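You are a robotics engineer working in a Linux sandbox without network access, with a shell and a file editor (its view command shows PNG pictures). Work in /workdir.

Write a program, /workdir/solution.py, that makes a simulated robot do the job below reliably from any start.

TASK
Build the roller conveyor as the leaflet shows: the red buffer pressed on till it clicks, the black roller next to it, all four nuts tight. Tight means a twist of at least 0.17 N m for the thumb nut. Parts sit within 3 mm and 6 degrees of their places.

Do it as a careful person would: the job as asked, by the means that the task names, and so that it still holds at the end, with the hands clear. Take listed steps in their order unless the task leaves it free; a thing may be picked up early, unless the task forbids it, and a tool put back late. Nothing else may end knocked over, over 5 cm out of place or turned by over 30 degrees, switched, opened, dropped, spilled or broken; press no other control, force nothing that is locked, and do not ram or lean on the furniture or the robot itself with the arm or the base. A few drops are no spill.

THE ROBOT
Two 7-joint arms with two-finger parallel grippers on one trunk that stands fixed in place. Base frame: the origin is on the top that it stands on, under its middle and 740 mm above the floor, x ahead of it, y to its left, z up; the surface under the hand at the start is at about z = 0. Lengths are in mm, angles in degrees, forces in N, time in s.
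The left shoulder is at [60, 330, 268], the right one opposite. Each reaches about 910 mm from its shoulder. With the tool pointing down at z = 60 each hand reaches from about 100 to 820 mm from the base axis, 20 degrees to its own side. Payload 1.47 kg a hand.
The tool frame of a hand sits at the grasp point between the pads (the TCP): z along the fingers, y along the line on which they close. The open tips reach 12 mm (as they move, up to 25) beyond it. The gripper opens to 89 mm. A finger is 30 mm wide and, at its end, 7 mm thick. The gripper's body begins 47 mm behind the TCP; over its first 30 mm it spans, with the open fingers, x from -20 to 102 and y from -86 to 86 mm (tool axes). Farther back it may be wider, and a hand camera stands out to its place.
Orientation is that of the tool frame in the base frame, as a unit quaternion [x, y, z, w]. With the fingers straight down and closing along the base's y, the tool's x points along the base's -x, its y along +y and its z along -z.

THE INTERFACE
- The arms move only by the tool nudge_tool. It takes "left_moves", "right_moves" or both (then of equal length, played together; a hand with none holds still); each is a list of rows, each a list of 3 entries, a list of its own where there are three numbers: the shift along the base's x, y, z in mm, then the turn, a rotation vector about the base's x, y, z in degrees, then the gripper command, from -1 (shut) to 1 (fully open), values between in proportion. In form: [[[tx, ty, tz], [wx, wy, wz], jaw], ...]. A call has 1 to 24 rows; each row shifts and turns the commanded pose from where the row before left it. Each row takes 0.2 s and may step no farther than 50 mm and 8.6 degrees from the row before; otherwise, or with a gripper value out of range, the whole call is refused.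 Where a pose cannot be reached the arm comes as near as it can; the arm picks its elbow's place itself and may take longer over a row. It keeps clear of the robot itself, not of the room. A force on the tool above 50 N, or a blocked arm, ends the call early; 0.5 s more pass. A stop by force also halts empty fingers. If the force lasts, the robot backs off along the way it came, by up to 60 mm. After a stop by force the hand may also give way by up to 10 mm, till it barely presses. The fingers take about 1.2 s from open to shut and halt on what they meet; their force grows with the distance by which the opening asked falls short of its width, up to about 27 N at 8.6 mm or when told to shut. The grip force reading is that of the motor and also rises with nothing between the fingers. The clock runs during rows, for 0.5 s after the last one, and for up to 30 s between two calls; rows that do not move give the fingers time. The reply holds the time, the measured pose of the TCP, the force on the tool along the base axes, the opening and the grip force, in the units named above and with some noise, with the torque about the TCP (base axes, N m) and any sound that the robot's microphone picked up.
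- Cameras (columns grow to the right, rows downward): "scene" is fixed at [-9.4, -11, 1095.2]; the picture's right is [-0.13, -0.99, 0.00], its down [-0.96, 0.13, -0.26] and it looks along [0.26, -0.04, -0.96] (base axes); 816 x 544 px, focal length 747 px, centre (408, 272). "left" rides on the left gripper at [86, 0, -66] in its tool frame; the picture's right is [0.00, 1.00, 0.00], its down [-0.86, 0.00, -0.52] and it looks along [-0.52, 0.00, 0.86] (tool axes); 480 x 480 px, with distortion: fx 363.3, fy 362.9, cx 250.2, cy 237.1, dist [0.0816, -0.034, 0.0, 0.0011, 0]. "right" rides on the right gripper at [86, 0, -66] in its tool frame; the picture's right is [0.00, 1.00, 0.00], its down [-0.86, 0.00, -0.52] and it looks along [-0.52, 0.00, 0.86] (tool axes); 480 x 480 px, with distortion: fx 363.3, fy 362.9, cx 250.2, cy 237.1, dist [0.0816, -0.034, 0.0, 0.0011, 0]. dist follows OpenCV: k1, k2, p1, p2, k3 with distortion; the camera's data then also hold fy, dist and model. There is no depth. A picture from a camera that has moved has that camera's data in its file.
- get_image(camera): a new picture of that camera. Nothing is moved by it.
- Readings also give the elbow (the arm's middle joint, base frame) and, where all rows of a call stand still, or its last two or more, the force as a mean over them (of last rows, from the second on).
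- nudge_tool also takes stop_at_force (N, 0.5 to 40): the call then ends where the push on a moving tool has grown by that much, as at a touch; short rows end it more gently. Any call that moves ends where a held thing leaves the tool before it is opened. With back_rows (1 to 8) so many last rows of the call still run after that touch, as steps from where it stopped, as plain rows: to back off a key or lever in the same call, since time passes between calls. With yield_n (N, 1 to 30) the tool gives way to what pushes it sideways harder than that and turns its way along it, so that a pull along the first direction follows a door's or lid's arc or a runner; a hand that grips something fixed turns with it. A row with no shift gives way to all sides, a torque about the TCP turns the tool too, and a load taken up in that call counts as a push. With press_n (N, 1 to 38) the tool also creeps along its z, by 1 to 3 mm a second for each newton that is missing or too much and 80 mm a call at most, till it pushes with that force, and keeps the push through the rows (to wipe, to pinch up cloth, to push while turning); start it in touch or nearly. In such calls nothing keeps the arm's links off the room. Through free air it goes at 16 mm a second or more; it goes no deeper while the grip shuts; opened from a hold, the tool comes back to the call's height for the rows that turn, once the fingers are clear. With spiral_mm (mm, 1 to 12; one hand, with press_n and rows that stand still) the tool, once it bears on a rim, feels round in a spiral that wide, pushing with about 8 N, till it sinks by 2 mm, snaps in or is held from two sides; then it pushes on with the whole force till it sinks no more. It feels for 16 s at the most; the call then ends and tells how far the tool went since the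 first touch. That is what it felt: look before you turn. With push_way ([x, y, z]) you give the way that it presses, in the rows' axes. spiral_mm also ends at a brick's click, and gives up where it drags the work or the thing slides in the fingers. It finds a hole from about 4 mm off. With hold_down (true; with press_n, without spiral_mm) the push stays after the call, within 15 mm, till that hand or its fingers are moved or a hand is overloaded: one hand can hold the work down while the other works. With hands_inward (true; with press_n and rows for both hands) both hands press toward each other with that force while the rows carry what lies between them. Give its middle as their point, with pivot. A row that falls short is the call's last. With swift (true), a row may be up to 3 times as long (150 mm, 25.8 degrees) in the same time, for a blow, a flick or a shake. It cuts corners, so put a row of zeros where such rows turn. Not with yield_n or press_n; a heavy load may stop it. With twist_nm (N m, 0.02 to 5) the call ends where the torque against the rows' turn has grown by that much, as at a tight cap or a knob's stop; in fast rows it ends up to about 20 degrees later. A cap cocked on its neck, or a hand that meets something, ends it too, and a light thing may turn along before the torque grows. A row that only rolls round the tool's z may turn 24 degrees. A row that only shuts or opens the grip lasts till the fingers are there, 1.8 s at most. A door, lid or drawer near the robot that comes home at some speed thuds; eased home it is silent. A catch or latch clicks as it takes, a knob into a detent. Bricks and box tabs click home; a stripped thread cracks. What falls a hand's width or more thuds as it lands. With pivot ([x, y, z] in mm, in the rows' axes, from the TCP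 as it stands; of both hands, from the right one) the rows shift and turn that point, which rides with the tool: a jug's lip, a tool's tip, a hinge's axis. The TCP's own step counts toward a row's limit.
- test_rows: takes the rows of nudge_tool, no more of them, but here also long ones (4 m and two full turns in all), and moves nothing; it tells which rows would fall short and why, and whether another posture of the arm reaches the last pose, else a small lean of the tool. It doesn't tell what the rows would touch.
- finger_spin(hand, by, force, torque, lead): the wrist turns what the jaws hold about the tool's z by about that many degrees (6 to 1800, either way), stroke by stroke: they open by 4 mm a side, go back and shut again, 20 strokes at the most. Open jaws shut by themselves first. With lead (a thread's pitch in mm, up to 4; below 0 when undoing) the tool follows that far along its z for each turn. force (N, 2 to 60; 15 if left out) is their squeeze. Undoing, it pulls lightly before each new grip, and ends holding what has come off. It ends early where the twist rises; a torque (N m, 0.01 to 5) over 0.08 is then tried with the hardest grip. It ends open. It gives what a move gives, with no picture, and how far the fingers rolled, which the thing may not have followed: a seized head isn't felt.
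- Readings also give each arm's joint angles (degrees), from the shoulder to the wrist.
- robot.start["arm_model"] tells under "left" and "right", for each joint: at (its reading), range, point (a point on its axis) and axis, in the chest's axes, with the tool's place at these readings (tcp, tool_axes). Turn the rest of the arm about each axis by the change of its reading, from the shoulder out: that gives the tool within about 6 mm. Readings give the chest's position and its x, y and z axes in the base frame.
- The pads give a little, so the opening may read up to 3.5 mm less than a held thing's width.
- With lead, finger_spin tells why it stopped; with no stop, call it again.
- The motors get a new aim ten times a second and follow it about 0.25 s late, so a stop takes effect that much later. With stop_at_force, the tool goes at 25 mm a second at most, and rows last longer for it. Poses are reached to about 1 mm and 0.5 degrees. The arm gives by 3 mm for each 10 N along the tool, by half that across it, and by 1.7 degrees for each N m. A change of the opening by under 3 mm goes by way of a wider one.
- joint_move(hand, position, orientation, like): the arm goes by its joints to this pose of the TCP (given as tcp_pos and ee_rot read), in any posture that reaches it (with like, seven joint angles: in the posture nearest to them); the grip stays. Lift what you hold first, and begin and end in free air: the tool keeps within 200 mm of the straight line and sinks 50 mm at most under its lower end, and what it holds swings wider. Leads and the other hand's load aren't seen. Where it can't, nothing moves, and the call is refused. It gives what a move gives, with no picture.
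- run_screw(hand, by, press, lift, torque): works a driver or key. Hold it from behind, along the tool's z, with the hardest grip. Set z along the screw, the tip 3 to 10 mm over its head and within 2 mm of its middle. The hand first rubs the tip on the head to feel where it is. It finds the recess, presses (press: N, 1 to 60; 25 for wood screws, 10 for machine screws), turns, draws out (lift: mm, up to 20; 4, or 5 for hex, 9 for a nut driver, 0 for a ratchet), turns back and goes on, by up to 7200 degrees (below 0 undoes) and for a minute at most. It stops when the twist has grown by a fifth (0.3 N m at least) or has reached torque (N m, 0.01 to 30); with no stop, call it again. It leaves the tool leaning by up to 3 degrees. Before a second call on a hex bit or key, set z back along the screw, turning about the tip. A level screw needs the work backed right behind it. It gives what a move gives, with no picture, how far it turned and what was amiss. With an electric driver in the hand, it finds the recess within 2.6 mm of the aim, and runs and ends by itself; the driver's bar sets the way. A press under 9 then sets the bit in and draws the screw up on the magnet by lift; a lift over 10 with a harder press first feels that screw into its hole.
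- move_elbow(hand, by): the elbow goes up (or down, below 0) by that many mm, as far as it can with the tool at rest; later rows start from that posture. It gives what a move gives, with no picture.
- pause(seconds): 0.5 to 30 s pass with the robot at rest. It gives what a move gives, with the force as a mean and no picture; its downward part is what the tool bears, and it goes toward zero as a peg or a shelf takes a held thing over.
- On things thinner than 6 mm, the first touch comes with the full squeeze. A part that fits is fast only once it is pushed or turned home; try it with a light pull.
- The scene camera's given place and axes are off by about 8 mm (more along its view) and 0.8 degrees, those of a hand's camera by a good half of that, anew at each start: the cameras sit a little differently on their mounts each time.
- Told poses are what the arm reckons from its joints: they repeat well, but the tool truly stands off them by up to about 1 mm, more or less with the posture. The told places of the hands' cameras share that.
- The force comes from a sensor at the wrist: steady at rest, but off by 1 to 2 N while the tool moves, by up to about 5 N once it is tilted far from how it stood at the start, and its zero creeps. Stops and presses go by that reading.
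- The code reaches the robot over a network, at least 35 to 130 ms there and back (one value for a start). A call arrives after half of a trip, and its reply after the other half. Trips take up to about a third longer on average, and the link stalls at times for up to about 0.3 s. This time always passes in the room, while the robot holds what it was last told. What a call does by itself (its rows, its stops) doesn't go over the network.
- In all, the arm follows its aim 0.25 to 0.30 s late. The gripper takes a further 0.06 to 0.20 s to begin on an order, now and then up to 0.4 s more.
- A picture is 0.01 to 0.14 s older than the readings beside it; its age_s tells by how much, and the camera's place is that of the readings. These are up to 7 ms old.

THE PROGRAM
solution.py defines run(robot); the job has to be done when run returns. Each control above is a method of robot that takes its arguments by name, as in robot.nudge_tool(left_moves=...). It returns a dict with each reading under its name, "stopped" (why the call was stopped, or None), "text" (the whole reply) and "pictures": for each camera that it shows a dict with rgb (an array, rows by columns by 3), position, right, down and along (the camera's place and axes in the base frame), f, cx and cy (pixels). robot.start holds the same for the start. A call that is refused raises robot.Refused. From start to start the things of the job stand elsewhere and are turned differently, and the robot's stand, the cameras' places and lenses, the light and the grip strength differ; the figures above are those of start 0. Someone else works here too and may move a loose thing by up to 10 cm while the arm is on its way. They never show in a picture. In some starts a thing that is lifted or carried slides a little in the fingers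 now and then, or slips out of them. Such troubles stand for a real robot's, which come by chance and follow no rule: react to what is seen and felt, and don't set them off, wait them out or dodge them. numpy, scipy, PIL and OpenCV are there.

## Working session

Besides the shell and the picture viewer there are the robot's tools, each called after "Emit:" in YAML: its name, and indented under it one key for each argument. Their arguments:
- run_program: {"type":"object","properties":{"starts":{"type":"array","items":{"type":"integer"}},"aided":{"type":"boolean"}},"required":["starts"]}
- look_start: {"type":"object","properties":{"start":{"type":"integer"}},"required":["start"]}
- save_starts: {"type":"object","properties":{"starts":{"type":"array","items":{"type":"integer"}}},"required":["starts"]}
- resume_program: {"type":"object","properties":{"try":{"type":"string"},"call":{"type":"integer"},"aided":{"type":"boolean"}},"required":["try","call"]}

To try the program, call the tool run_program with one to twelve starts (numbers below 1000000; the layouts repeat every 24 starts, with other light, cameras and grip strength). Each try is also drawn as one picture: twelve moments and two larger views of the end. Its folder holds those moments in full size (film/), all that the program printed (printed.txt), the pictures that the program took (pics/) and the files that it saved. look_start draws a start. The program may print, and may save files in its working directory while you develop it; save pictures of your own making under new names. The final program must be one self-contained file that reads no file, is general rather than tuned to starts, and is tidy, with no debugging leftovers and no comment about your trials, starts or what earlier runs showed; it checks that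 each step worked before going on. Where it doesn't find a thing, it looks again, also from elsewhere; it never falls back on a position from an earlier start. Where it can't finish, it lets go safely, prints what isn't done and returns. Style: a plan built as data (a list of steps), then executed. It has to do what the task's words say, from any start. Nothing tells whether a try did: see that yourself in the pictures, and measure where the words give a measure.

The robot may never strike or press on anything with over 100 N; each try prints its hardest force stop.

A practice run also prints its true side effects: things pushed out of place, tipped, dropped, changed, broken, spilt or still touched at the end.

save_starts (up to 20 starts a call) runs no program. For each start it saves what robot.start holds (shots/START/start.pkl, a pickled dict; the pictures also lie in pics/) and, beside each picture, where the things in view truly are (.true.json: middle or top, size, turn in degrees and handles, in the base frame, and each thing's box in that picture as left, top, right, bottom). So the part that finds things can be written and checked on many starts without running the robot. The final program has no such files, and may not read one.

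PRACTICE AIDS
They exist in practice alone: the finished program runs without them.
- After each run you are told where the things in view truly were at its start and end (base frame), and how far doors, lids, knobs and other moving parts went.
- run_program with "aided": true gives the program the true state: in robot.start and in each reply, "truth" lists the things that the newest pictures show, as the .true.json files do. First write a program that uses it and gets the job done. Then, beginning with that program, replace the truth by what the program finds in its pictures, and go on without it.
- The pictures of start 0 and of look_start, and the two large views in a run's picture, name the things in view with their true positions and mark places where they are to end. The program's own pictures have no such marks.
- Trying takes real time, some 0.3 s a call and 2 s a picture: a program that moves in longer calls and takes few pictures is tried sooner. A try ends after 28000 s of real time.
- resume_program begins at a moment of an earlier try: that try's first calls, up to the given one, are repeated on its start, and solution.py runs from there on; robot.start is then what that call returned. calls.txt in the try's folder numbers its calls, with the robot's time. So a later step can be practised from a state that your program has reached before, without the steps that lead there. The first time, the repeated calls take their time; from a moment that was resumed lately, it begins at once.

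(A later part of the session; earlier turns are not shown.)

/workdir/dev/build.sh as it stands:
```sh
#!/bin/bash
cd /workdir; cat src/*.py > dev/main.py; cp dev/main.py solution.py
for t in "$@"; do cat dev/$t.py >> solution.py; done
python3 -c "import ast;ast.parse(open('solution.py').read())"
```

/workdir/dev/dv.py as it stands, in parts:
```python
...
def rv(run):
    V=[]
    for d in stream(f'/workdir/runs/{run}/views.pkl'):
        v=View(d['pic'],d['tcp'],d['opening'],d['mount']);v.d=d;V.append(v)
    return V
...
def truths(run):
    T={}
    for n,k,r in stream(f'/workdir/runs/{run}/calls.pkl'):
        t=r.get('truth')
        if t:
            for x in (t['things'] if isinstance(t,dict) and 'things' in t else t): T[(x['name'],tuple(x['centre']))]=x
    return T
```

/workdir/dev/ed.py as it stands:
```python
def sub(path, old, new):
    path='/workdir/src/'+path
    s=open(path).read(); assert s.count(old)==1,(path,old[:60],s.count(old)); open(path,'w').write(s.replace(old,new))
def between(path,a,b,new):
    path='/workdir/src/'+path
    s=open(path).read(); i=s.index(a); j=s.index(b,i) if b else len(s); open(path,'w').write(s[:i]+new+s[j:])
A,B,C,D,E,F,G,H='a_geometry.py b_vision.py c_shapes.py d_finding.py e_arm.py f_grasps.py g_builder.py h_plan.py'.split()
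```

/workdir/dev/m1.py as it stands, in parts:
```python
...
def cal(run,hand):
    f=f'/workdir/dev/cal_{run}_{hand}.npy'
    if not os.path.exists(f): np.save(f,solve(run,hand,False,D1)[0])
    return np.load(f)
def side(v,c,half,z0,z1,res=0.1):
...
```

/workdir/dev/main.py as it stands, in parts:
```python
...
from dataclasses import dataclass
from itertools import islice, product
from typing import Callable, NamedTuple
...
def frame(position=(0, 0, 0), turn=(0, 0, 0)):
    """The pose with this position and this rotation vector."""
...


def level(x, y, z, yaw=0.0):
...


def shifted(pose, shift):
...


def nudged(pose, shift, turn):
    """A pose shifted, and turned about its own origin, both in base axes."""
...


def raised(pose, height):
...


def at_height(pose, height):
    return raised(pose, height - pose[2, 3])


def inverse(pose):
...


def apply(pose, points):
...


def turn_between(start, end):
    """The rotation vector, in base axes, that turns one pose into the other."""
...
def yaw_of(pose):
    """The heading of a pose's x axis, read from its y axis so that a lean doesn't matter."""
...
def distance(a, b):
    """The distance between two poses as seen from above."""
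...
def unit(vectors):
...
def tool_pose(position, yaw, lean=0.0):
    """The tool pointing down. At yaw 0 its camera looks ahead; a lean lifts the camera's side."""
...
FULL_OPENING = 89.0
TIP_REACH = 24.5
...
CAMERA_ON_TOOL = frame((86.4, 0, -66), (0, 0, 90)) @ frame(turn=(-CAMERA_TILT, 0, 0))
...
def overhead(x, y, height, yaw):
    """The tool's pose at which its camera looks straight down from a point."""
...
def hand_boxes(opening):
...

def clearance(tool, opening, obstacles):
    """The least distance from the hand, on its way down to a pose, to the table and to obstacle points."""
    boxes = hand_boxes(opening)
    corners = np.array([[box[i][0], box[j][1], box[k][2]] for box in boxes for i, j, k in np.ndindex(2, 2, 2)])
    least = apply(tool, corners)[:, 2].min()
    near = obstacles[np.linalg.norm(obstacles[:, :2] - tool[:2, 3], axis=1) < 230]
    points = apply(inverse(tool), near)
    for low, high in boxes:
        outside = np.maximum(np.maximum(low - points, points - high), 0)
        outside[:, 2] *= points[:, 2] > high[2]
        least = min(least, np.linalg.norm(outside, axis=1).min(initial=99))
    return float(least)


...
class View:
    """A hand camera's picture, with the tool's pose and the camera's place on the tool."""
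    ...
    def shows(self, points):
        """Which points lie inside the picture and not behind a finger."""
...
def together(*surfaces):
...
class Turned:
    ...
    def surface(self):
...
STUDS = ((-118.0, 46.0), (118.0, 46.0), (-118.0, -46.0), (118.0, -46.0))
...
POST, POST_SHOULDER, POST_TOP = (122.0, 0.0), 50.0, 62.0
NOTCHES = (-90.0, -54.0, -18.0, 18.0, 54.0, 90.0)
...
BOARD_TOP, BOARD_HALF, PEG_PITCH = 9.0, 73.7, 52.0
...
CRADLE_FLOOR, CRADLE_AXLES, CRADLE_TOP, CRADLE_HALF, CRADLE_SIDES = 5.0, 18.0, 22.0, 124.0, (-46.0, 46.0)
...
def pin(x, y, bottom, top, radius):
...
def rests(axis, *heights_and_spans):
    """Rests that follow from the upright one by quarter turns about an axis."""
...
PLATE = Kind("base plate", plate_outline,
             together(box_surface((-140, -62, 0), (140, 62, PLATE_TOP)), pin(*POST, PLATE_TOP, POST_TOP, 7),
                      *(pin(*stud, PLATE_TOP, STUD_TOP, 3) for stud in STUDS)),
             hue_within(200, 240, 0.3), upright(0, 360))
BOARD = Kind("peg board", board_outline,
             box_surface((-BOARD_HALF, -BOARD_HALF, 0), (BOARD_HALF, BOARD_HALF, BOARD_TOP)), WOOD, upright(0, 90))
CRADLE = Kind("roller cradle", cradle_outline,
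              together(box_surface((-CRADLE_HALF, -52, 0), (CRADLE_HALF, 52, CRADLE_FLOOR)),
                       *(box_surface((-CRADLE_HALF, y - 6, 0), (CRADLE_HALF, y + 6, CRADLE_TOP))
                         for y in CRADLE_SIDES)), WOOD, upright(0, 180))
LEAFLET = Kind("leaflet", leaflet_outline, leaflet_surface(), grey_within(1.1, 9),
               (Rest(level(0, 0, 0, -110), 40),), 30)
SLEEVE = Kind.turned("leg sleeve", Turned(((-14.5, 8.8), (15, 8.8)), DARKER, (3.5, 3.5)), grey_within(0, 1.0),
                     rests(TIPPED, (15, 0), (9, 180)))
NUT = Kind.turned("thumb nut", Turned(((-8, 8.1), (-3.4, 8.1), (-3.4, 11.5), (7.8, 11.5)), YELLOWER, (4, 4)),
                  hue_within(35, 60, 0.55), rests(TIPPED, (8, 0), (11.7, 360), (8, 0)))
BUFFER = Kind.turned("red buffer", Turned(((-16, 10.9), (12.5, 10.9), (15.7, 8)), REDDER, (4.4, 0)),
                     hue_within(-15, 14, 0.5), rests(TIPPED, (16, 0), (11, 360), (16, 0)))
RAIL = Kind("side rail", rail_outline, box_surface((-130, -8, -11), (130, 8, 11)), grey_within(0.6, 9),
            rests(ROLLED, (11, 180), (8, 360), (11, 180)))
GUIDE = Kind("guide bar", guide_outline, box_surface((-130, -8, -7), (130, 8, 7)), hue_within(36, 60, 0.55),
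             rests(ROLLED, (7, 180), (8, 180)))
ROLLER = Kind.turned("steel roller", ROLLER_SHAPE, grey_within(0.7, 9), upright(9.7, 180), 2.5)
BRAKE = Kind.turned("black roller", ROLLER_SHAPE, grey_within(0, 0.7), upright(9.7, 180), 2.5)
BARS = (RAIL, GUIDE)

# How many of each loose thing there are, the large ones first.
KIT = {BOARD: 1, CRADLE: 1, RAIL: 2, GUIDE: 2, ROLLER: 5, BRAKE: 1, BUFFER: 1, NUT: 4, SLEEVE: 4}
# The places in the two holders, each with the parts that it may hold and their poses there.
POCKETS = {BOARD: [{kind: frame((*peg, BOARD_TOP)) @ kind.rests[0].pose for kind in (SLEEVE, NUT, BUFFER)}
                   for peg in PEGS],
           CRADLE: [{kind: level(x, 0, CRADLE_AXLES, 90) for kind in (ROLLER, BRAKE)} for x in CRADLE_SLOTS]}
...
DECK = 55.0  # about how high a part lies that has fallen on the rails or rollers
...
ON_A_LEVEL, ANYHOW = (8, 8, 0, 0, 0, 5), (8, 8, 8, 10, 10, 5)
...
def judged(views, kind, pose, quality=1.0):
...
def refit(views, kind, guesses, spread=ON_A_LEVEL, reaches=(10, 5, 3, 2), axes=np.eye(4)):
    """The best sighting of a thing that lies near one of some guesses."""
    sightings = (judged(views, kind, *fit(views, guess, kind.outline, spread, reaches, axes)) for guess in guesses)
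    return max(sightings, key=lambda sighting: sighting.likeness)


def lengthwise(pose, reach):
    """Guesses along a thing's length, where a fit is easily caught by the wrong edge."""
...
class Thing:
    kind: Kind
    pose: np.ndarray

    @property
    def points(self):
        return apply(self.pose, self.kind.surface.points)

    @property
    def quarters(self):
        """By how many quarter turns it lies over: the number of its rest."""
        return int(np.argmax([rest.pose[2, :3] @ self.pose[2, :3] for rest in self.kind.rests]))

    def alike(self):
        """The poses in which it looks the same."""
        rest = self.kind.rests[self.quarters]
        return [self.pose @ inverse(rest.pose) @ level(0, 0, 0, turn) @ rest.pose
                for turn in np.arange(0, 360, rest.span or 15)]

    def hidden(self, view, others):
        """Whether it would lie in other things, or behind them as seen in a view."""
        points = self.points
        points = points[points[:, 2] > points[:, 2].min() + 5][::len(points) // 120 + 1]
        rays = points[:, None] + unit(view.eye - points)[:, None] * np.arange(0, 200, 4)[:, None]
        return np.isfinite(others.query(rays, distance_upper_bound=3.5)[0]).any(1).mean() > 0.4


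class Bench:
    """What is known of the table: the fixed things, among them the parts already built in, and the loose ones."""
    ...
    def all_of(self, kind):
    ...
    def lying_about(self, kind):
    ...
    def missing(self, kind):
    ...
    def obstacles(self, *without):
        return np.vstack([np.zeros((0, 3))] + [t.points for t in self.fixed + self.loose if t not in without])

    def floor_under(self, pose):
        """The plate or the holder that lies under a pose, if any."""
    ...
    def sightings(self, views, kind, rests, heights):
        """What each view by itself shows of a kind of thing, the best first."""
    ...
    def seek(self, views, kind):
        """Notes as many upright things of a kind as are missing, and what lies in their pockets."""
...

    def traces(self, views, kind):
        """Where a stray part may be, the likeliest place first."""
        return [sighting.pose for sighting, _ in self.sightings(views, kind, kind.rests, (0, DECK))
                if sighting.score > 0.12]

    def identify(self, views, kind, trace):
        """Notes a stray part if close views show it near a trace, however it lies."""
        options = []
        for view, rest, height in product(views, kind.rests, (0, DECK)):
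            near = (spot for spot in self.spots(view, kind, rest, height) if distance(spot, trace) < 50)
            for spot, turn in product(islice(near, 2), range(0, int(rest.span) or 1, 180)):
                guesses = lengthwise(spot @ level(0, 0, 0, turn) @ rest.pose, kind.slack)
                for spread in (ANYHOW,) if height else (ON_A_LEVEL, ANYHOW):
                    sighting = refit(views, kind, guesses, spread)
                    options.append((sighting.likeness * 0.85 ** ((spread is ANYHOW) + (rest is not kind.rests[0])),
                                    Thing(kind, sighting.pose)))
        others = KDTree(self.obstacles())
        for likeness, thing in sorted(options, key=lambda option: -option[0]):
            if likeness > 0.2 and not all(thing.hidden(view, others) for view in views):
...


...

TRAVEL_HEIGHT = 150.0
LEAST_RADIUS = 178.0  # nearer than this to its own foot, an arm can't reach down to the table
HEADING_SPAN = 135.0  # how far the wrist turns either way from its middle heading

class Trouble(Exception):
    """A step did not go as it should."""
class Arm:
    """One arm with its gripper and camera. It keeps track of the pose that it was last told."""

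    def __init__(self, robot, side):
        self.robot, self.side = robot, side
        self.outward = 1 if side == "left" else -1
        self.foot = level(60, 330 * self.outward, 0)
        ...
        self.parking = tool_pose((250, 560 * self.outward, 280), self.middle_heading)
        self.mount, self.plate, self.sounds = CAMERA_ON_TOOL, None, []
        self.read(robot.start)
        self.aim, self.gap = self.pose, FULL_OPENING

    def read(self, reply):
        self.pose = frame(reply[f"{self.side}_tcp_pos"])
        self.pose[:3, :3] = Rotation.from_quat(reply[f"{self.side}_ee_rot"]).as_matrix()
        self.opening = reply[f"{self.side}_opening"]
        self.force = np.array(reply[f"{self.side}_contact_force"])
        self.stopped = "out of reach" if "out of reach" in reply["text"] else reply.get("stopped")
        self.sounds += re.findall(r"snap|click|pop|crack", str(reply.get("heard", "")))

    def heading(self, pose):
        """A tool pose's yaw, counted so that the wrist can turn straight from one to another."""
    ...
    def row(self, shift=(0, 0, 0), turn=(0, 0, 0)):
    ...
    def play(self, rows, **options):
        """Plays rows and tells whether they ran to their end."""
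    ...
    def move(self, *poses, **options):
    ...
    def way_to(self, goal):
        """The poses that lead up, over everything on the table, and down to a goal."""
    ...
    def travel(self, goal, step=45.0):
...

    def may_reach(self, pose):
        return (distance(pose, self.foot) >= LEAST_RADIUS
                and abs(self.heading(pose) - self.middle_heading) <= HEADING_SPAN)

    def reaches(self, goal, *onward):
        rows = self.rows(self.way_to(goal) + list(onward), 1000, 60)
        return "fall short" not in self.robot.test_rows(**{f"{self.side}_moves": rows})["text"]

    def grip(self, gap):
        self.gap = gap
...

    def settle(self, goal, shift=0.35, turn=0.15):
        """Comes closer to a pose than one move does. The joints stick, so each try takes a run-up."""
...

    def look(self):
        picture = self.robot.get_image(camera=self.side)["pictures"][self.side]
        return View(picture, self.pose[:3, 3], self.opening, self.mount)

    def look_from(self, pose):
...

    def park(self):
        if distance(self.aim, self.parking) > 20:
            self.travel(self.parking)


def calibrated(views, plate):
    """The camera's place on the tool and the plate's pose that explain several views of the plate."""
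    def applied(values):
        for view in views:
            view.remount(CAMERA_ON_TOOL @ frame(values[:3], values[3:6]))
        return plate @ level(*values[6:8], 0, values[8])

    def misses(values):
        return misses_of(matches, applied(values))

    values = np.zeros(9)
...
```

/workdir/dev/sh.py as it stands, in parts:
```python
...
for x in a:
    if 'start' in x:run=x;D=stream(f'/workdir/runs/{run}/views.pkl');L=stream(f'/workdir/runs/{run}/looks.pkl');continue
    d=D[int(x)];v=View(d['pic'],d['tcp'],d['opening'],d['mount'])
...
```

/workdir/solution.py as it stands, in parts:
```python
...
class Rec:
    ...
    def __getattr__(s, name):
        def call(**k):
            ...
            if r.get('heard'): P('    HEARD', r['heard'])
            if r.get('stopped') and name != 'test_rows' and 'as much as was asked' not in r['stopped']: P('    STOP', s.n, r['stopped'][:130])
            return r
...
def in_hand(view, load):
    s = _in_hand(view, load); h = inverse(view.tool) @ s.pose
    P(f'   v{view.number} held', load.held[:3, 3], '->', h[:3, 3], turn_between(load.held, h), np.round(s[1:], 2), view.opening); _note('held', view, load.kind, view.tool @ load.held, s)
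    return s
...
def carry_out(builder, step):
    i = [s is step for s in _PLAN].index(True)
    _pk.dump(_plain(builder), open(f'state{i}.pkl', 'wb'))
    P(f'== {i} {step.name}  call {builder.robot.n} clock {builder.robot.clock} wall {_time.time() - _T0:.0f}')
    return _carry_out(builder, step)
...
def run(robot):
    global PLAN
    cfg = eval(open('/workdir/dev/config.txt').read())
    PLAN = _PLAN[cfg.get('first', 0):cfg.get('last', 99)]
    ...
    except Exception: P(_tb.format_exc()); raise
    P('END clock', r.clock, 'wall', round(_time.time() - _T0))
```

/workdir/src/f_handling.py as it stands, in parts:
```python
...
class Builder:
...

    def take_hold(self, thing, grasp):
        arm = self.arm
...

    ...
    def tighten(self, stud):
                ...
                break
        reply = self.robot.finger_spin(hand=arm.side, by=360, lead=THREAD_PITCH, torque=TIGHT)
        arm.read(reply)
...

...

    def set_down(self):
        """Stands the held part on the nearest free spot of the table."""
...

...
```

```bash
cd /workdir && mv src/f_handling.py src/g_plan.py old/ && cd dev && python3 - <<'EOF'
from ed import *
# geometry
sub(A,'''def at_height(pose, height):''','''def backed(tool, way):
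    return tool @ frame((0, 0, -way))


def at_height(pose, height):''')
between(A,'def clearance(',None,'''def lowest(tool, opening):
    """The height of the hand's lowest point."""
    heights = hand_boxes(opening) * tool[2, :3]
    return float(tool[2, 3] + heights.min(1).sum(1).min())


def clearance(tool, opening, obstacles):
    """The least distance from the hand, as it goes forward to a pose, to obstacle points."""
    points = apply(inverse(tool), obstacles[np.linalg.norm(obstacles[:, :2] - tool[:2, 3], axis=1) < 300])
    points = points[(np.abs(points[:, :2]) < (125, opening / 2 + 75)).all(1)]
    least = 20.0
    for low, high in hand_boxes(opening):
        outside = np.maximum(np.maximum(low - points, points - high), 0)
        outside[:, 2] *= points[:, 2] > high[2]
        least = np.linalg.norm(outside, axis=1).min(initial=least)
    return float(least)


''')
# shapes
sub(C,'''BARS = (RAIL, GUIDE)
''','''BARS = (RAIL, GUIDE)
# The feet of the two arms, and the camera's mast between them.
ROBOT_FEET = together(*(pin(x, y, 0, 60, 60) for x, y in ((60, 330), (60, -330), (0, 0)))).points
''')
sub(D,'''    kind: Kind
    pose: np.ndarray

''','''    kind: Kind
    pose: np.ndarray
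    stray: bool = False

''')
sub(D,'''        return np.vstack([np.zeros((0, 3))] + [t.points for t in self.fixed + self.loose if t not in without])''',
'''        return np.vstack([ROBOT_FEET] + [thing.points for thing in self.fixed + self.loose if thing not in without])''')
sub(D,'''                                    Thing(kind, sighting.pose)))''','''                                    Thing(kind, sighting.pose, stray=True)))''')
# arm
sub(E,'''    def __init__(self, robot, side):
        self.robot, self.side = robot, side
''','''    def __init__(self, robot, side, sounds):
        self.robot, self.side, self.sounds = robot, side, sounds
''')
sub(E,'''        self.mount, self.plate, self.sounds = CAMERA_ON_TOOL, None, []
        self.read(robot.start)
        self.aim, self.gap = self.pose, FULL_OPENING
''','''        self.mount, self.plate = CAMERA_ON_TOOL, None
        self.read(robot.start)
        self.aim, self.gap, self.easy_joints = self.pose, FULL_OPENING, self.joints

    def listen(self, reply):
        self.sounds += re.findall(r"snap|click|pop", str(reply.get("heard", "")))
''')
sub(E,'''        self.sounds += re.findall(r"snap|click|pop|crack", str(reply.get("heard", "")))
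''','''        self.listen(reply)
''')
sub(E,'''        self.force = np.array(reply[f"{self.side}_contact_force"])
''','''        self.joints = np.array(reply[f"{self.side}_joint angles"])
''')
between(E,'    def may_reach(','    def reaches(','''    def may_reach(self, pose):
        """Whether a pose is worth testing: in the arm's ring, not far on the other side, the wrist off the table."""
        wrist = backed(pose, WRIST_LENGTH)
        outwards = unit((pose - self.foot)[:2, 3]) @ pose[:2, 2]
        return (LEAST_RADIUS <= distance(wrist, self.foot) <= MOST_RADIUS and distance(pose, self.foot) > 110
                and pose[1, 3] * self.outward > -200 and wrist[2, 3] - WRIST_OFFSET * max(outwards, 0) > 90
                and abs(self.heading(pose) - self.middle_heading) <= HEADING_SPAN)

''')
sub(E,'''LEAST_RADIUS = 178.0  # nearer than this to its own foot, an arm can't reach down to the table
''','''LEAST_RADIUS, MOST_RADIUS = 178.0, 680.0  # the ring round its foot in which an arm reaches down to the table
WRIST_LENGTH, WRIST_OFFSET = 247.0, 76.0  # how far the wrist's joint lies behind the TCP, and beside the tool's axis
''')
sub(E,'''    def settle(self''','''    def holds(self, width):
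        return abs(self.opening - width) < 3.5

    def release(self, gap):
        self.grip(gap)
        self.move(backed(self.aim, LOOK_DISTANCE), step=20, rest=2)

    def settle(self''')
sub(E,'''TRAVEL_HEIGHT = 150.0
''','''TRAVEL_HEIGHT, LOOK_DISTANCE = 150.0, 50.0
''')
sub(E,'''        picture = self.robot.get_image(camera=self.side)["pictures"][self.side]
        return View(picture, self.pose[:3, 3], self.opening, self.mount)
''','''        reply = self.robot.get_image(camera=self.side)
        self.listen(reply)
        return View(reply["pictures"][self.side], self.pose[:3, 3], self.opening, self.mount)
''')
between(E,'    def park(self)','def calibrated(','''    def park(self):
        """Goes aside. Joints that have wound up, or that keep it from getting there, are set back."""
        if distance(self.aim, self.parking) < 20:
            return
        arrived = self.attempt(*self.way_to(self.parking), rest=3)
        if self.pose[2, 3] < TRAVEL_HEIGHT - 10:
            raise Trouble(f"the {self.side} arm is held down ({self.stopped})")
        if not arrived or self.joints[1] > 0 or np.abs(self.joints - self.easy_joints)[:3].max() > 80:
            self.read(self.robot.joint_move(
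                hand=self.side, position=self.parking[:3, 3].tolist(), like=self.easy_joints.tolist(),
                orientation=Rotation.from_matrix(self.parking[:3, :3]).as_quat().tolist()))
            self.aim = self.pose


''')
EOF
cat > ../src/f_grasps.py <<'EOF'
# ---------------------------------------------------------------------------------------------
# Ways to take hold of things
# ---------------------------------------------------------------------------------------------

TIP_MARGIN = 1.5  # how far the fingers stay above the floor


class Grasp(NamedTuple):
    """The tool's pose in a thing's frame, the width held, the opening to come with, and how unwelcome it is.

    With a roll, the hand comes in turned about the thing's length, and the thing follows as it is gripped.
    """
    tool: np.ndarray
    width: float
    gap: float
    cost: float = 0.0
    roll: np.ndarray = np.eye(4)

    def on(self, pose):
        return pose @ self.roll @ self.tool

    def squared(self, held):
        """A thing's pose in the tool's frame, once the pads have centred it and turned it parallel to themselves."""
        result = inverse(self.tool)
        result[[0, 2], 3] = held[[0, 2], 3]
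        return result


def bar_grasps(heights, offsets):
    """Grasps from the middle towards the camera's side, so that the camera sees most of the bar."""
    return [Grasp(tool_pose((-offset, 0, height), 0), 16, 23, abs(offset - offsets[0]) / 15 + (height - heights[0]) / 3)
            for height, offset in product(heights, offsets)]


# The grasps for upright things. The board is held across two of its pegs, the cradle by a side.
GRASPS = {
    SLEEVE: [Grasp(tool_pose((0, 0, 21), 0), 18, 28)],
    BUFFER: [Grasp(tool_pose((0, 0, 17), 0), 22, 32)],
    NUT: [Grasp(tool_pose((0, 0, 19.5), 0), 23.5, 34)],
    RAIL: bar_grasps((18, 22), (40, 25, 55)),
    GUIDE: bar_grasps((23.5,), (40, 20, 60, 80)),
    ROLLER: [Grasp(tool_pose((0, 0, 17), 0), 19, 27)],
    BRAKE: [Grasp(tool_pose((0, 0, 17), 0), 19, 27)],
    BOARD: [Grasp(tool_pose((x, PEG_PITCH / 2, BOARD_TOP + 24), yaw), PEG_PITCH + 5, 70, abs(x) / 50)
            for x, yaw in product((-PEG_PITCH, 0, PEG_PITCH), (0, 180))],
    CRADLE: [Grasp(tool_pose((x, CRADLE_SIDES[1], 34.5), yaw), 12, 24, abs(x) / 25)
             for x, yaw in product(range(-105, 106, 21), (0, 180))],
}


def half_size(kind, quarters):
    return np.abs(apply(kind.rests[quarters].pose, kind.surface.points)).max(0)[:2]


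def makeshift_grasps(kind, quarters):
    """Grasps that are only good for carrying a part elsewhere, with the hand leaning out of the way."""
    rest = kind.rests[quarters].pose
    half_length, half_width = half_size(kind, quarters)
    count = int(max(half_length - 25, 0) / 20)
    depths = (7, 4, 1, -2) if kind in BARS else (7, 4, 1.5)
    return [Grasp(inverse(rest) @ backed(tool_pose((20 * step, 0, rest[2, 3]), yaw, lean), TIP_REACH - depth),
                  2 * half_width, 2 * half_width + 7 + abs(roll) / 5,
                  abs(step) / 2 + abs(lean) / 20 + abs(roll) / 10 - depth / 3, frame(turn=roll * rest[0, :3]))
            for step, yaw, lean, roll, depth
            in product(range(-count, count + 1), (0, 180), (0, -15, 15, 30), (0, -10, 10, -20, 20), depths)]


def tipping_grasp(kind, quarters):
    """A grasp from which the hand can lean over by a quarter turn, and set a round part down in its previous rest."""
    width = 2 * half_size(kind, quarters)[1]
    grasp = inverse(kind.rests[quarters].pose) @ tool_pose((0, 0, 0), 180, -20)
    for rest in (kind.rests[quarters].pose, kind.rests[quarters - 1].pose):
        grasp = inverse(rest) @ raised(rest @ grasp, TIP_MARGIN - lowest(rest @ grasp, width))
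    return Grasp(grasp, width, width + 10)


def passing_grasp(kind, quarters, end):
    """A grasp towards one end (1 or -1) of a bar, which leaves room for the other hand."""
    width = 2 * half_size(kind, quarters)[1]
    tool = tool_pose((60 * end, 0, TIP_REACH + 3), 90 - 90 * end)
    return Grasp(inverse(kind.rests[quarters].pose) @ tool, width, width + 9)


def righting_grasps(kind, quarters):
    if kind in BARS:
        return [passing_grasp(kind, quarters, end) for end in (1, -1)]
    return [tipping_grasp(kind, quarters)]


def room_for(tool, openings, obstacles):
    """How much room the hand has at a pose; none if it is too near the table."""
    if lowest(tool, min(openings)) < TIP_MARGIN - 0.5:
        return 0.0
    return min(clearance(tool, opening, obstacles) for opening in openings)


@dataclass
class Load:
    """A part in the fingers, with its pose in the tool's frame and the rest that it was taken from."""
    kind: Kind
    held: np.ndarray
    width: float
    quarters: int


def in_hand(view, load):
    """Where a held part is now. A picture tells depth poorly, so it has moved down or tilted only if that shows."""
    guess = view.tool @ load.held
    steady = refit([view], load.kind, [guess], (2, 0.3, 0, 0, 0.3, 0.1), (7, 3, 2), view.tool)
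    slips = [(x, 0, 0) for x in range(-84, 85, 12)] if load.kind in BARS else product((0, -5, 5), (0,), (0, 5))
    guesses = [view.tool @ frame(slip) @ load.held for slip in slips]
    slid = refit([view], load.kind, guesses, (5, 0.3, 5, 0, 8, 0.1), (18, 12, 7, 3, 2), view.tool)
    change = inverse(view.tool) @ slid.pose - load.held
    has_slid = abs(change[2, 3]) > 2 or abs(change[0, 3]) > 2 or np.abs(change[:3, :3]).max() > 0.03
    return slid if has_slid and slid.likeness > steady.likeness + 0.05 else steady


class Fitting(NamedTuple):
    """How a part goes in: how far it slides after it first meets its place, and the opening to let go with."""
    depth: float
    release: float


FITTINGS = {SLEEVE: Fitting(78, 28), RAIL: Fitting(48, 24), ROLLER: Fitting(9, 23.5), BRAKE: Fitting(9, 23.5),
            BUFFER: Fitting(12, 32), GUIDE: Fitting(26, 23), NUT: Fitting(6, 32)}
# Where a part is offered in turn if it doesn't go in: shifts along the tool's x and y, and a turn.
OFFERS = ((0, 0, 0), (0, 0, 0), (0.9, 0, 0), (-0.9, 0, 0), (0, 0.8, 0), (0, -0.8, 0), (0, 0, 0.4), (0, 0, -0.4),
          (1.8, 0, 0), (-1.8, 0, 0), (1, 1, 0), (-1, -1, 0), (1, -1, 0), (-1, 1, 0))


EOF
cat > ../src/g_builder.py <<'EOF'
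# ---------------------------------------------------------------------------------------------
# The work
# ---------------------------------------------------------------------------------------------

# Points (x, y, height) to look down from: over the whole table, closer, and round the edges.
WIDE_STATIONS = ((275, 240, 420), (330, 30, 420), (275, -240, 420))
CLOSE_STATIONS = tuple((310, y, 300) for y in (450, 280, 100, -100, -280, -450))
OUTER_STATIONS = ((440, 500, 330), (230, 540, 330), (210, 110, 300), (210, -110, 300), (230, -540, 330),
                  (440, -500, 330))
# Poses for calibrating a camera: ahead of and beside the plate's middle, and the heading.
CALIBRATION = ((40, 85, 20), (40, -75, 20), (0, -25, 90), (0, 115, 90), (-10, 0, 180), (0, -95, 265))
SPARE_PLACES = tuple(product(range(150, 521, 20), range(-480, 481, 20)))
MEETING_POINT = (370.0, 0.0, 200.0)
TIGHT = 0.25  # N m
THREAD_PITCH = 1.0


class Builder:
    """The skills that the plan's steps call on."""

    def __init__(self, robot):
        self.robot, self.sounds = robot, []
        self.left, self.right = Arm(robot, "left", self.sounds), Arm(robot, "right", self.sounds)
        self.arm, self.load = self.left, None
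        self.bench = Bench()
        self.slid = {BOARD: np.zeros(3), CRADLE: np.zeros(3)}

    def other_arm(self):
        return self.right if self.arm is self.left else self.left

    def use(self, arm):
        self.arm = arm
        self.other_arm().park()
        return arm

    def arms_for(self, pose):
        """Both arms, the nearer one first."""
        return (self.left, self.right) if pose[1, 3] > 20 else (self.right, self.left)

    # Looking

    def look_down(self, x, y, height):
        arm = self.use(self.arm if y * self.arm.outward > -120 else self.other_arm())
        arm.gap = FULL_OPENING
        return arm.look_from(overhead(x, y, height, 180))

    def look_round(self, stations):
        return [self.look_down(*station) for station in stations[::self.arm.outward]]

    def look_closely(self, kind, pose):
        """Two views of a place, from different sides."""
        arm = self.use(self.arms_for(pose)[0])
        arm.gap = FULL_OPENING
        height = max(pose[2, 3] + (190 if kind in BARS else 110), 150)
        views = []
        for yaw in (100 * arm.outward, 200 * arm.outward):
            tool = level(*pose[:2, 3], 0, yaw) @ tool_pose((-0.2 * height, 0, height), 0)
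            away = (tool - arm.foot)[:3, 3] * (1, 1, 0)
            tool = shifted(tool, unit(away) * max(LEAST_RADIUS + 12 - np.linalg.norm(away), 0))
            views.append(arm.look_from(shifted(tool, (min(460 - tool[0, 3], 0), 0, 0))))
        return views

    def find_plate(self):
        for stations in (WIDE_STATIONS[1:2], WIDE_STATIONS, CLOSE_STATIONS):
            self.bench.seek(self.look_round(stations), PLATE)
            if not self.bench.missing(PLATE):
                return
        raise Trouble("the base plate isn't to be seen")

    def calibrate(self, side):
        arm = self.use(getattr(self, side))
        plate = self.bench.all_of(PLATE)[0]
        x, y, _ = plate.pose[:3, 3]
        views = [arm.look_from(tool_pose((x + ahead, y + beside * arm.outward, 160), yaw * arm.outward))
                 for ahead, beside, yaw in CALIBRATION]
        arm.mount, arm.plate = calibrated(views, plate.pose)
        plate.pose = arm.plate

    def survey(self):
        """Finds all loose things anew. What isn't in its pocket, or may have fallen over, gets a closer look."""
        bench = self.bench
        bench.loose = []
        for stations in (WIDE_STATIONS, CLOSE_STATIONS, OUTER_STATIONS):
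            views = self.look_round(stations)
            for kind in (LEAFLET, *POCKETS, *BARS):
                if kind not in BARS or all(thing.kind is not kind for thing in bench.lost):
                    bench.seek(views, kind)
            for kind in FITTINGS:
                for trace in bench.traces(views, kind):
                    bench.identify(self.look_closely(kind, trace), kind, trace)
            if not any(bench.missing(kind) for kind in KIT):
                return

    # Taking hold and setting down

    def grasp_options(self, arm, things, grasps, carry):
        """The grasps that have room, each with its thing and the pose to take that in, the best first."""
        options = []
        for thing in things:
            obstacles = self.bench.obstacles(thing)
            for pose, grasp in product(thing.alike(), grasps):
                tool = grasp.on(pose)
                if arm.may_reach(tool) and arm.may_reach(shifted(tool, carry)):
                    room = room_for(tool, (grasp.gap, grasp.width), obstacles)
                    strain = abs(arm.heading(tool) - 110 * arm.outward) / 100
                    if room > 0.5:
                        options.append((grasp.cost + strain + 2 * max(3.5 - room, 0), thing, pose, grasp))
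        return [option[1:] for option in sorted(options, key=lambda option: option[0])]

    def choose_grasp(self, things, grasps, carry=(0, 0, 0)):
        """Chooses an arm, a thing and a grasp with which the thing can then be carried so far."""
        for arm in self.arms_for(things[0].pose):
            for thing, pose, grasp in self.grasp_options(arm, things, grasps, carry)[:12]:
                tool = grasp.on(pose)
                if self.use(arm).reaches(backed(tool, LOOK_DISTANCE), tool, shifted(tool, carry)):
                    thing.pose = pose
                    return thing, grasp
        return None

    def take_hold(self, thing, grasp):
        arm = self.arm
        arm.gap = grasp.gap
        view = arm.look_from(backed(grasp.on(thing.pose), LOOK_DISTANCE))
        sighting = refit([view], thing.kind, lengthwise(thing.pose, 7.5))
        self.bench.lost.append(thing)
        if sighting.likeness < 0.15 or distance(sighting.pose, thing.pose) > 9:
            raise Trouble(f"the {thing.kind.name} isn't where it was")
        thing.pose = sighting.pose
        goal = grasp.on(thing.pose)
        arm.move(backed(goal, 30), goal, step=5, rest=1, stop_at_force=5)
        arm.grip(0)
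        if not arm.holds(grasp.width):
            raise Trouble(f"the fingers missed the {thing.kind.name}")
        self.bench.lost.remove(thing)

    def pick_up(self, thing, grasp):
        arm = self.arm
        self.take_hold(thing, grasp)
        self.load = Load(thing.kind, grasp.squared(inverse(arm.pose) @ thing.pose), grasp.width, thing.quarters)
        self.bench.loose.remove(thing)
        arm.move(raised(arm.aim, 20), step=5, stop_at_force=10)

    def let_go(self, gap):
        self.load = None
        self.arm.release(gap)

    def spare_places(self, quarters):
        """Places on the table for the held part, with room to let go of it and to take it again, the nearest first."""
        arm, load, kind = self.arm, self.load, self.load.kind
        obstacles = self.bench.obstacles()
        others = KDTree(obstacles[:, :2])
        next_grasps = righting_grasps(kind, quarters) if quarters else GRASPS[kind][:1]
        rest = kind.rests[quarters].pose
        places = [level(x, y, 0, yaw) @ rest for x, y in SPARE_PLACES if others.query((x, y))[0] > 35
                  for yaw in range(0, 360, 30)]

        def effort(place):
            return distance(place, arm.aim) + abs(arm.heading(place @ inverse(load.held)) - 110 * arm.outward)

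        for place in sorted(places, key=effort):
            tool, thing = place @ inverse(load.held), Thing(kind, place)
            way = (raised(tool, 40), tool, backed(tool, LOOK_DISTANCE))
            again = (grasp.on(pose) for pose, grasp in product(thing.alike(), next_grasps))
            if (all(map(arm.may_reach, way)) and others.query(thing.points[::5, :2])[0].min() > 25
                    and thing.points[:, 0].min() > 100
                    and all(clearance(pose, load.width + 10, obstacles) > 10 for pose in way)
                    and any(arm.may_reach(pose) and clearance(pose, load.width + 10, obstacles) > 6 for pose in again)):
                yield place

    def set_down(self, quarters):
        """Lays the held part on the table, in one of its rests."""
        arm, load = self.arm, self.load
        for place in islice(self.spare_places(quarters), 30):
            goal = place @ inverse(load.held)
            if arm.reaches(goal, backed(goal, LOOK_DISTANCE)):
                arm.travel(raised(goal, 30), step=30)
                arm.attempt(raised(goal, -0.5), step=3, rest=1, stop_at_force=3)
                self.check_grip()
                self.let_go(load.width + 10)
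                self.bench.loose.append(Thing(load.kind, place, stray=True))
                return
        raise Trouble(f"there is no room to set the {load.kind.name} down")

    def check_grip(self):
        if not self.arm.holds(self.load.width):
            raise Trouble(f"the {self.load.kind.name} has slipped from the fingers")

    # Getting a part to where it can be taken properly

    def fetch(self, kind):
        """Picks up a part of a kind: a stray one first, since that may be in the way."""
        for _ in range(6):
            things = self.bench.lying_about(kind)
            things = [thing for thing in things if thing.stray][:1] or things
            if not things:
                raise Trouble(f"no {kind.name} is to be seen")
            choice = not things[0].quarters and self.choose_grasp(things, GRASPS[kind])
            if choice:
                return self.pick_up(*choice)
            self.make_ready(things[0])
        raise Trouble(f"the {kind.name} doesn't get to lie well")

    def make_ready(self, thing):
        """Draws a part's holder out from the arm's foot, or turns the part towards upright, or lays it in the open."""
        kind, quarters = thing.kind, thing.quarters
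        holder, arm = self.bench.floor_under(thing.pose), self.arms_for(thing.pose)[0]
        if holder and holder.kind in POCKETS and distance(thing.pose, arm.foot) < LEAST_RADIUS + 12:
            return self.slide(holder, self.way_out(holder, thing, arm))
        righting = quarters and self.choose_grasp([thing], righting_grasps(kind, quarters))
        choice = righting or self.choose_grasp([thing], makeshift_grasps(kind, quarters))
        if not choice:
            raise Trouble(f"the fingers can't get at the {kind.name}")
        self.pick_up(*choice)
        if righting and kind in BARS:
            self.pass_over()
        self.set_down(quarters - 1 if righting else quarters)

    def pass_over(self):
        """Passes the held bar to the other hand, which takes it from a side that is a quarter turn on."""
        giver, taker, load = self.arm, self.other_arm(), self.load
        end = np.sign(inverse(load.held)[0, 3])
        meeting = level(*MEETING_POINT, 90 * end * giver.outward) @ frame(turn=(90 * load.quarters - 45, 0, 0))
        giver.travel(meeting @ inverse(load.held), step=30)
        grasp = passing_grasp(load.kind, load.quarters - 1, -end)
        goal = grasp.on(giver.pose @ load.held)
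        taker.gap = grasp.gap + 10
        taker.travel(backed(goal, LOOK_DISTANCE))
        if taker.attempt(goal, step=5, rest=1, stop_at_force=5):
            taker.grip(0)
        if taker.holds(grasp.width):
            self.arm, self.load = taker, Load(load.kind, inverse(grasp.tool), grasp.width, load.quarters - 1)
        self.other_arm().release(40)
        self.other_arm().park()
        if self.arm is giver:
            raise Trouble(f"the other hand missed the {load.kind.name}")

    # Holders

    def way_out(self, holder, part, arm):
        """The shortest free shift of a holder that brings its contents, or at least one part, within an arm's reach."""
        contents = self.bench.contents(holder)
        outline = holder.points[::3, :2]
        others = [(KDTree(thing.points[:, :2]), thing.kind in BARS) for thing in self.bench.fixed + self.bench.loose
                  if thing not in (holder, *contents)] + [(KDTree(ROBOT_FEET[:, :2]), False)]
        for wanted, room_for_bars in ((contents, 28), (contents, 6), ([part], 6)):
            limits = [(tree, min(room_for_bars if is_bar else 6, tree.query(outline)[0].min() - 0.5))
                      for tree, is_bar in others]
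            for length, angle in product(range(20, 170, 10), sorted(range(-90, 91, 10), key=abs)):
                shift = apply(level(0, 0, 0, angle), (length, 0, 0))
                swept = np.vstack([outline + share * shift[:2] for share in (0.25, 0.5, 0.75, 1)])
                if (all(distance(shifted(thing.pose, shift), arm.foot) > LEAST_RADIUS + 15 for thing in wanted)
                        and all(tree.query(swept, distance_upper_bound=30)[0].min() > room for tree, room in limits)):
                    return shift
        raise Trouble(f"there is no room to draw the {holder.kind.name} out")

    def slide(self, holder, shift):
        choice = self.choose_grasp([holder], GRASPS[holder.kind], shift)
        if not choice:
            raise Trouble(f"the {holder.kind.name} offers no hold")
        arm, contents = self.arm, self.bench.contents(holder)
        self.take_hold(*choice)
        start, goal = arm.pose, shifted(arm.aim, shift)
        for _ in range(2):
            if arm.attempt(goal, step=4, rest=2, stop_at_force=25):
                break
        gone = (arm.pose - start)[:3, 3] * (1, 1, 0)
        self.slid[holder.kind] += gone
        self.let_go(choice[1].gap)

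        before, expected = holder.pose, shifted(holder.pose, gone)
        sighting = refit([self.look_down(max(expected[0, 3], 290), expected[1, 3], 350)], holder.kind,
                         lengthwise(expected, 5))
        if sighting.likeness < 0.2 or np.linalg.norm(shift - gone) > 8:
            raise Trouble(f"the {holder.kind.name} didn't slide as it should")
        for thing in (holder, *contents):
            thing.pose = sighting.pose @ inverse(before) @ thing.pose

    def put_back(self, kind):
        if np.linalg.norm(self.slid[kind]) > 15:
            if self.bench.missing(kind):
                raise Trouble(f"the {kind.name} isn't to be seen")
            self.slide(self.bench.all_of(kind)[0], -self.slid[kind])

    # Putting in

    def best_turn(self, place):
        """A place, turned so that the hand has the most room there and little to turn."""
        arm, load = self.arm, self.load
        obstacles = self.bench.obstacles()

        def cost(turned):
            tool = turned @ inverse(load.held)
            room = clearance(tool, FITTINGS[load.kind].release, obstacles)
            return 100 * (not arm.may_reach(tool)) + abs(arm.heading(tool) - arm.heading(arm.aim)) / 90 - min(room, 3)

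        return min(Thing(load.kind, place).alike(), key=cost)

    def check_load(self):
        """Looks how the part sits in the fingers. It won't do if it has tilted, or a bar is held near its holes."""
        load, view = self.load, self.arm.look()
        sighting = in_hand(view, load)
        held = inverse(view.tool) @ sighting.pose
        if sighting.likeness > 0.15:
            load.held = held
        if sighting.likeness <= 0.15 or held[2, 2] > -0.98 or abs(held[0, 3]) > 95:
            raise Trouble(f"the {load.kind.name} sits askew in the fingers")

    def lower(self, goal, depth):
        """Lowers the held part from just above where it meets its place, and tells whether it went home."""
        arm = self.arm

        def down_to(height, step, force):
            return (arm.holds(self.load.width)
                    and arm.attempt(at_height(arm.aim, goal[2, 3] + height), step=step, stop_at_force=force))

        if down_to(max(depth - 6, -1), 1.5, 3) and depth > 15:
            down_to(4, 5, 6)
        for _ in range(3):
            height = arm.pose[2, 3] - goal[2, 3]
            if height > depth - 2.5 or (height < 1.5 and (arm.stopped or height < -3)):
                break
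            down_to(min(height, 0) - 2, 2, 5)
        return arm.holds(self.load.width) and arm.pose[2, 3] - goal[2, 3] < 2

    def insert(self, place):
        """Offers the held part to its place till it goes in (True) or slips from the fingers (False)."""
        arm, load, depth = self.arm, self.load, FITTINGS[self.load.kind].depth
        try:
            arm.travel(raised(place @ inverse(load.held), depth + 14), step=30)
            for along, across, turn in OFFERS:
                self.check_grip()
                self.check_load()
                goal = place @ inverse(load.held)
                goal = nudged(goal, apply(level(0, 0, 0, yaw_of(goal)), (along, across, 0)), (0, 0, turn))
                arm.settle(raised(goal, depth + 3), turn=0.15 if load.kind.rests[0].span else 2)
                if self.lower(goal, depth):
                    return True
                arm.move(at_height(arm.aim, goal[2, 3] + depth + 8), step=5, rest=2)
        except Trouble:
            if arm.holds(load.width):
                raise
            return False
        raise Trouble(f"the {load.kind.name} doesn't go into its place")

    def sits_in(self, view, kind, place):
        sighting = refit([view], kind, lengthwise(place, 2.5))
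        return (sighting.likeness > 0.2 and distance(sighting.pose, place) < 2.2
                and np.linalg.norm(turn_between(place, sighting.pose)) < 3)

    def install(self, kind, place_on_plate):
        self.fetch(kind)
        arm, load = self.arm, self.load
        place = self.best_turn(arm.plate @ place_on_plate)
        went_home = self.insert(place)
        if went_home:
            self.let_go(FITTINGS[kind].release)
        else:
            self.clear_hand()
            arm.travel(backed(place @ inverse(load.held), LOOK_DISTANCE + FITTINGS[kind].depth))
        view = arm.look()
        if not (self.sits_in(view, kind, place) or went_home and judged([view], kind, place).colour > 0.3):
            self.bench.lost.append(Thing(kind, place))
            raise Trouble(f"the {kind.name} isn't in its place" if went_home else f"the {kind.name} has fallen")
        self.bench.fixed.append(Thing(kind, place))
        self.bench.lost.clear()

    def has_clicked(self):
        return self.sounds[-1:] in (["snap"], ["click"])

    def press_home(self):
        """Presses on the buffer with shut fingers, unless it has clicked already."""
        for force in (20, 35):
            if not self.has_clicked():
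                arm, top = self.arm, self.bench.all_of(BUFFER)[0].pose[:3, 3] + (0, 0, 16 + TIP_REACH)
                above = tool_pose(top + (0, 0, 20), 110 * arm.outward)
                arm.travel(above)
                arm.grip(0)
                arm.attempt(raised(above, -22), step=2, stop_at_force=4)
                arm.play([arm.row()] * 10, press_n=force)
                arm.aim = arm.pose
                arm.move(above, step=10)
        if not self.has_clicked():
            raise Trouble("the buffer hasn't clicked")

    def tighten(self, seat_on_plate):
        """Runs a nut down, with the hand centred anew every two turns, till it takes the torque."""
        arm = self.use(self.left)
        seat = arm.plate @ seat_on_plate
        goal = tool_pose(seat[:3, 3] + (0, 0, 22), arm.middle_heading)
        arm.gap = 32
        arm.travel(raised(goal, 30))
        for height in (3, 1, 0, 0, 0):
            arm.move(raised(goal, height), step=5, rest=1, stop_at_force=5)
            arm.read(self.robot.finger_spin(hand=arm.side, by=720, lead=THREAD_PITCH, torque=TIGHT))
            arm.aim = arm.pose
            if "torque asked for" in str(arm.stopped):
                break
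        else:
            raise Trouble("the nut doesn't get tight")
        self.let_go(32)
        if not self.sits_in(arm.look(), NUT, seat):
            raise Trouble("the nut is tight but not down on the bar")
        min(self.bench.all_of(NUT), key=lambda nut: distance(nut.pose, seat)).pose = seat

    # Getting clear

    def clear_hand(self):
        """Sets down whatever the hand holds, and lifts the hand clear."""
        arm, load = self.arm, self.load
        if load and arm.opening > 0.6 * load.width:
            load.width = arm.opening
            self.set_down(load.quarters)
        elif arm.aim[2, 3] < TRAVEL_HEIGHT - 10:
            self.let_go(min(max(arm.opening + 6, 24), FULL_OPENING))
        if load:
            self.bench.lost.append(Thing(load.kind, arm.pose))
        self.load = None

    def recover(self):
        self.clear_hand()
        self.arm.park()
        if self.right.plate is not None:
            self.survey()

    def retire(self):
        for arm in (self.arm, self.other_arm()):
            arm.park()


EOF
cat > ../src/h_plan.py <<'EOF'
# ---------------------------------------------------------------------------------------------
# The plan. Places are in the base plate's frame, whose x runs along its arrow.
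# ---------------------------------------------------------------------------------------------

class Step(NamedTuple):
    name: str
    skill: Callable
    arguments: tuple = ()


def installing(kind, places):
    return [Step(f"{kind.name} {number} of {len(places)}", Builder.install, (kind, place))
            for number, place in enumerate(places, 1)]


def fastening(number, stud):
    return [Step(f"thumb nut {number} on its stud", Builder.install, (NUT, level(*stud, 88))),
            Step(f"thumb nut {number} tight", Builder.tighten, (level(*stud, 82),))]


SIDES = (46.0, -46.0)
BUILDING = [
    Step("find the base plate", Builder.find_plate),
    Step("calibrate the left camera", Builder.calibrate, ("left",)),
    Step("calibrate the right camera", Builder.calibrate, ("right",)),
    Step("find the parts", Builder.survey),
    *installing(SLEEVE, [level(*stud, 23) for stud in STUDS]),
    *installing(RAIL, [level(0, y, 49) for y in SIDES]),
    *installing(ROLLER, [level(x, 0, 54, 90) for x in NOTCHES[:-1]]),
    Step("black roller next to the buffer's post", Builder.install, (BRAKE, level(NOTCHES[-1], 0, 54, 90))),
    Step("red buffer on its post", Builder.install, (BUFFER, level(*POST, 66))),
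    Step("red buffer pressed till it clicks", Builder.press_home),
    *installing(GUIDE, [level(0, y, 67) for y in SIDES]),
    *(step for number, stud in enumerate(STUDS, 1) for step in fastening(number, stud)),
]
TIDYING = [
    Step("hand empty", Builder.clear_hand),
    Step("peg board back in its place", Builder.put_back, (BOARD,)),
    Step("roller cradle back in its place", Builder.put_back, (CRADLE,)),
    Step("hands clear", Builder.retire),
]
ATTEMPTS = 6


def carry_out(builder, step):
    """Does a step, with a clear hand and a new look round after each trouble. Tells whether it is done."""
    for attempt in range(ATTEMPTS):
        try:
            if attempt:
                builder.recover()
            step.skill(builder, *step.arguments)
            return True
        except (Trouble, builder.robot.Refused) as trouble:
            print(f"{step.name}: {trouble}")
    return False


def run(robot):
    builder = Builder(robot)
    undone = list(dropwhile(lambda step: carry_out(builder, step), BUILDING))
    undone += [step for step in TIDYING if not carry_out(builder, step)]
    print("Not done: " + "; ".join(step.name for step in undone) if undone else "The conveyor is built.")
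EOF
python3 - <<'EOF'
from ed import *
sub(A,'from itertools import islice, product','from itertools import dropwhile, islice, product')
between(D,'    def traces(','    def identify(','''    def traces(self, views, kind):
        """Places to look at more closely for as long as parts of a kind are missing, the likeliest first."""
        wanted, tried = self.missing(kind), []
        for sighting, view in self.sightings(views, kind, kind.rests, (0, DECK)) if wanted else ():
            if not self.missing(kind) or len(tried) > wanted + 1 or sighting.score < 0.12:
                return
            if (all(distance(sighting.pose, pose) > 25 for pose in tried)
                    and not Thing(kind, sighting.pose).hidden(view, KDTree(self.obstacles()))):
                tried.append(sighting.pose)
                yield sighting.pose

''')
EOF
cat > rec.py <<'EOF'


# ---- dev recorder ----
import pickle as _pk, time as _time, os as _os, traceback as _tb, random as _random
np.set_printoptions(suppress=True, precision=2, linewidth=200)
_out = open('out.txt', 'w')
_cfg = eval(open('/workdir/dev/config.txt').read())
def P(*a): print(*a, file=_out, flush=True)
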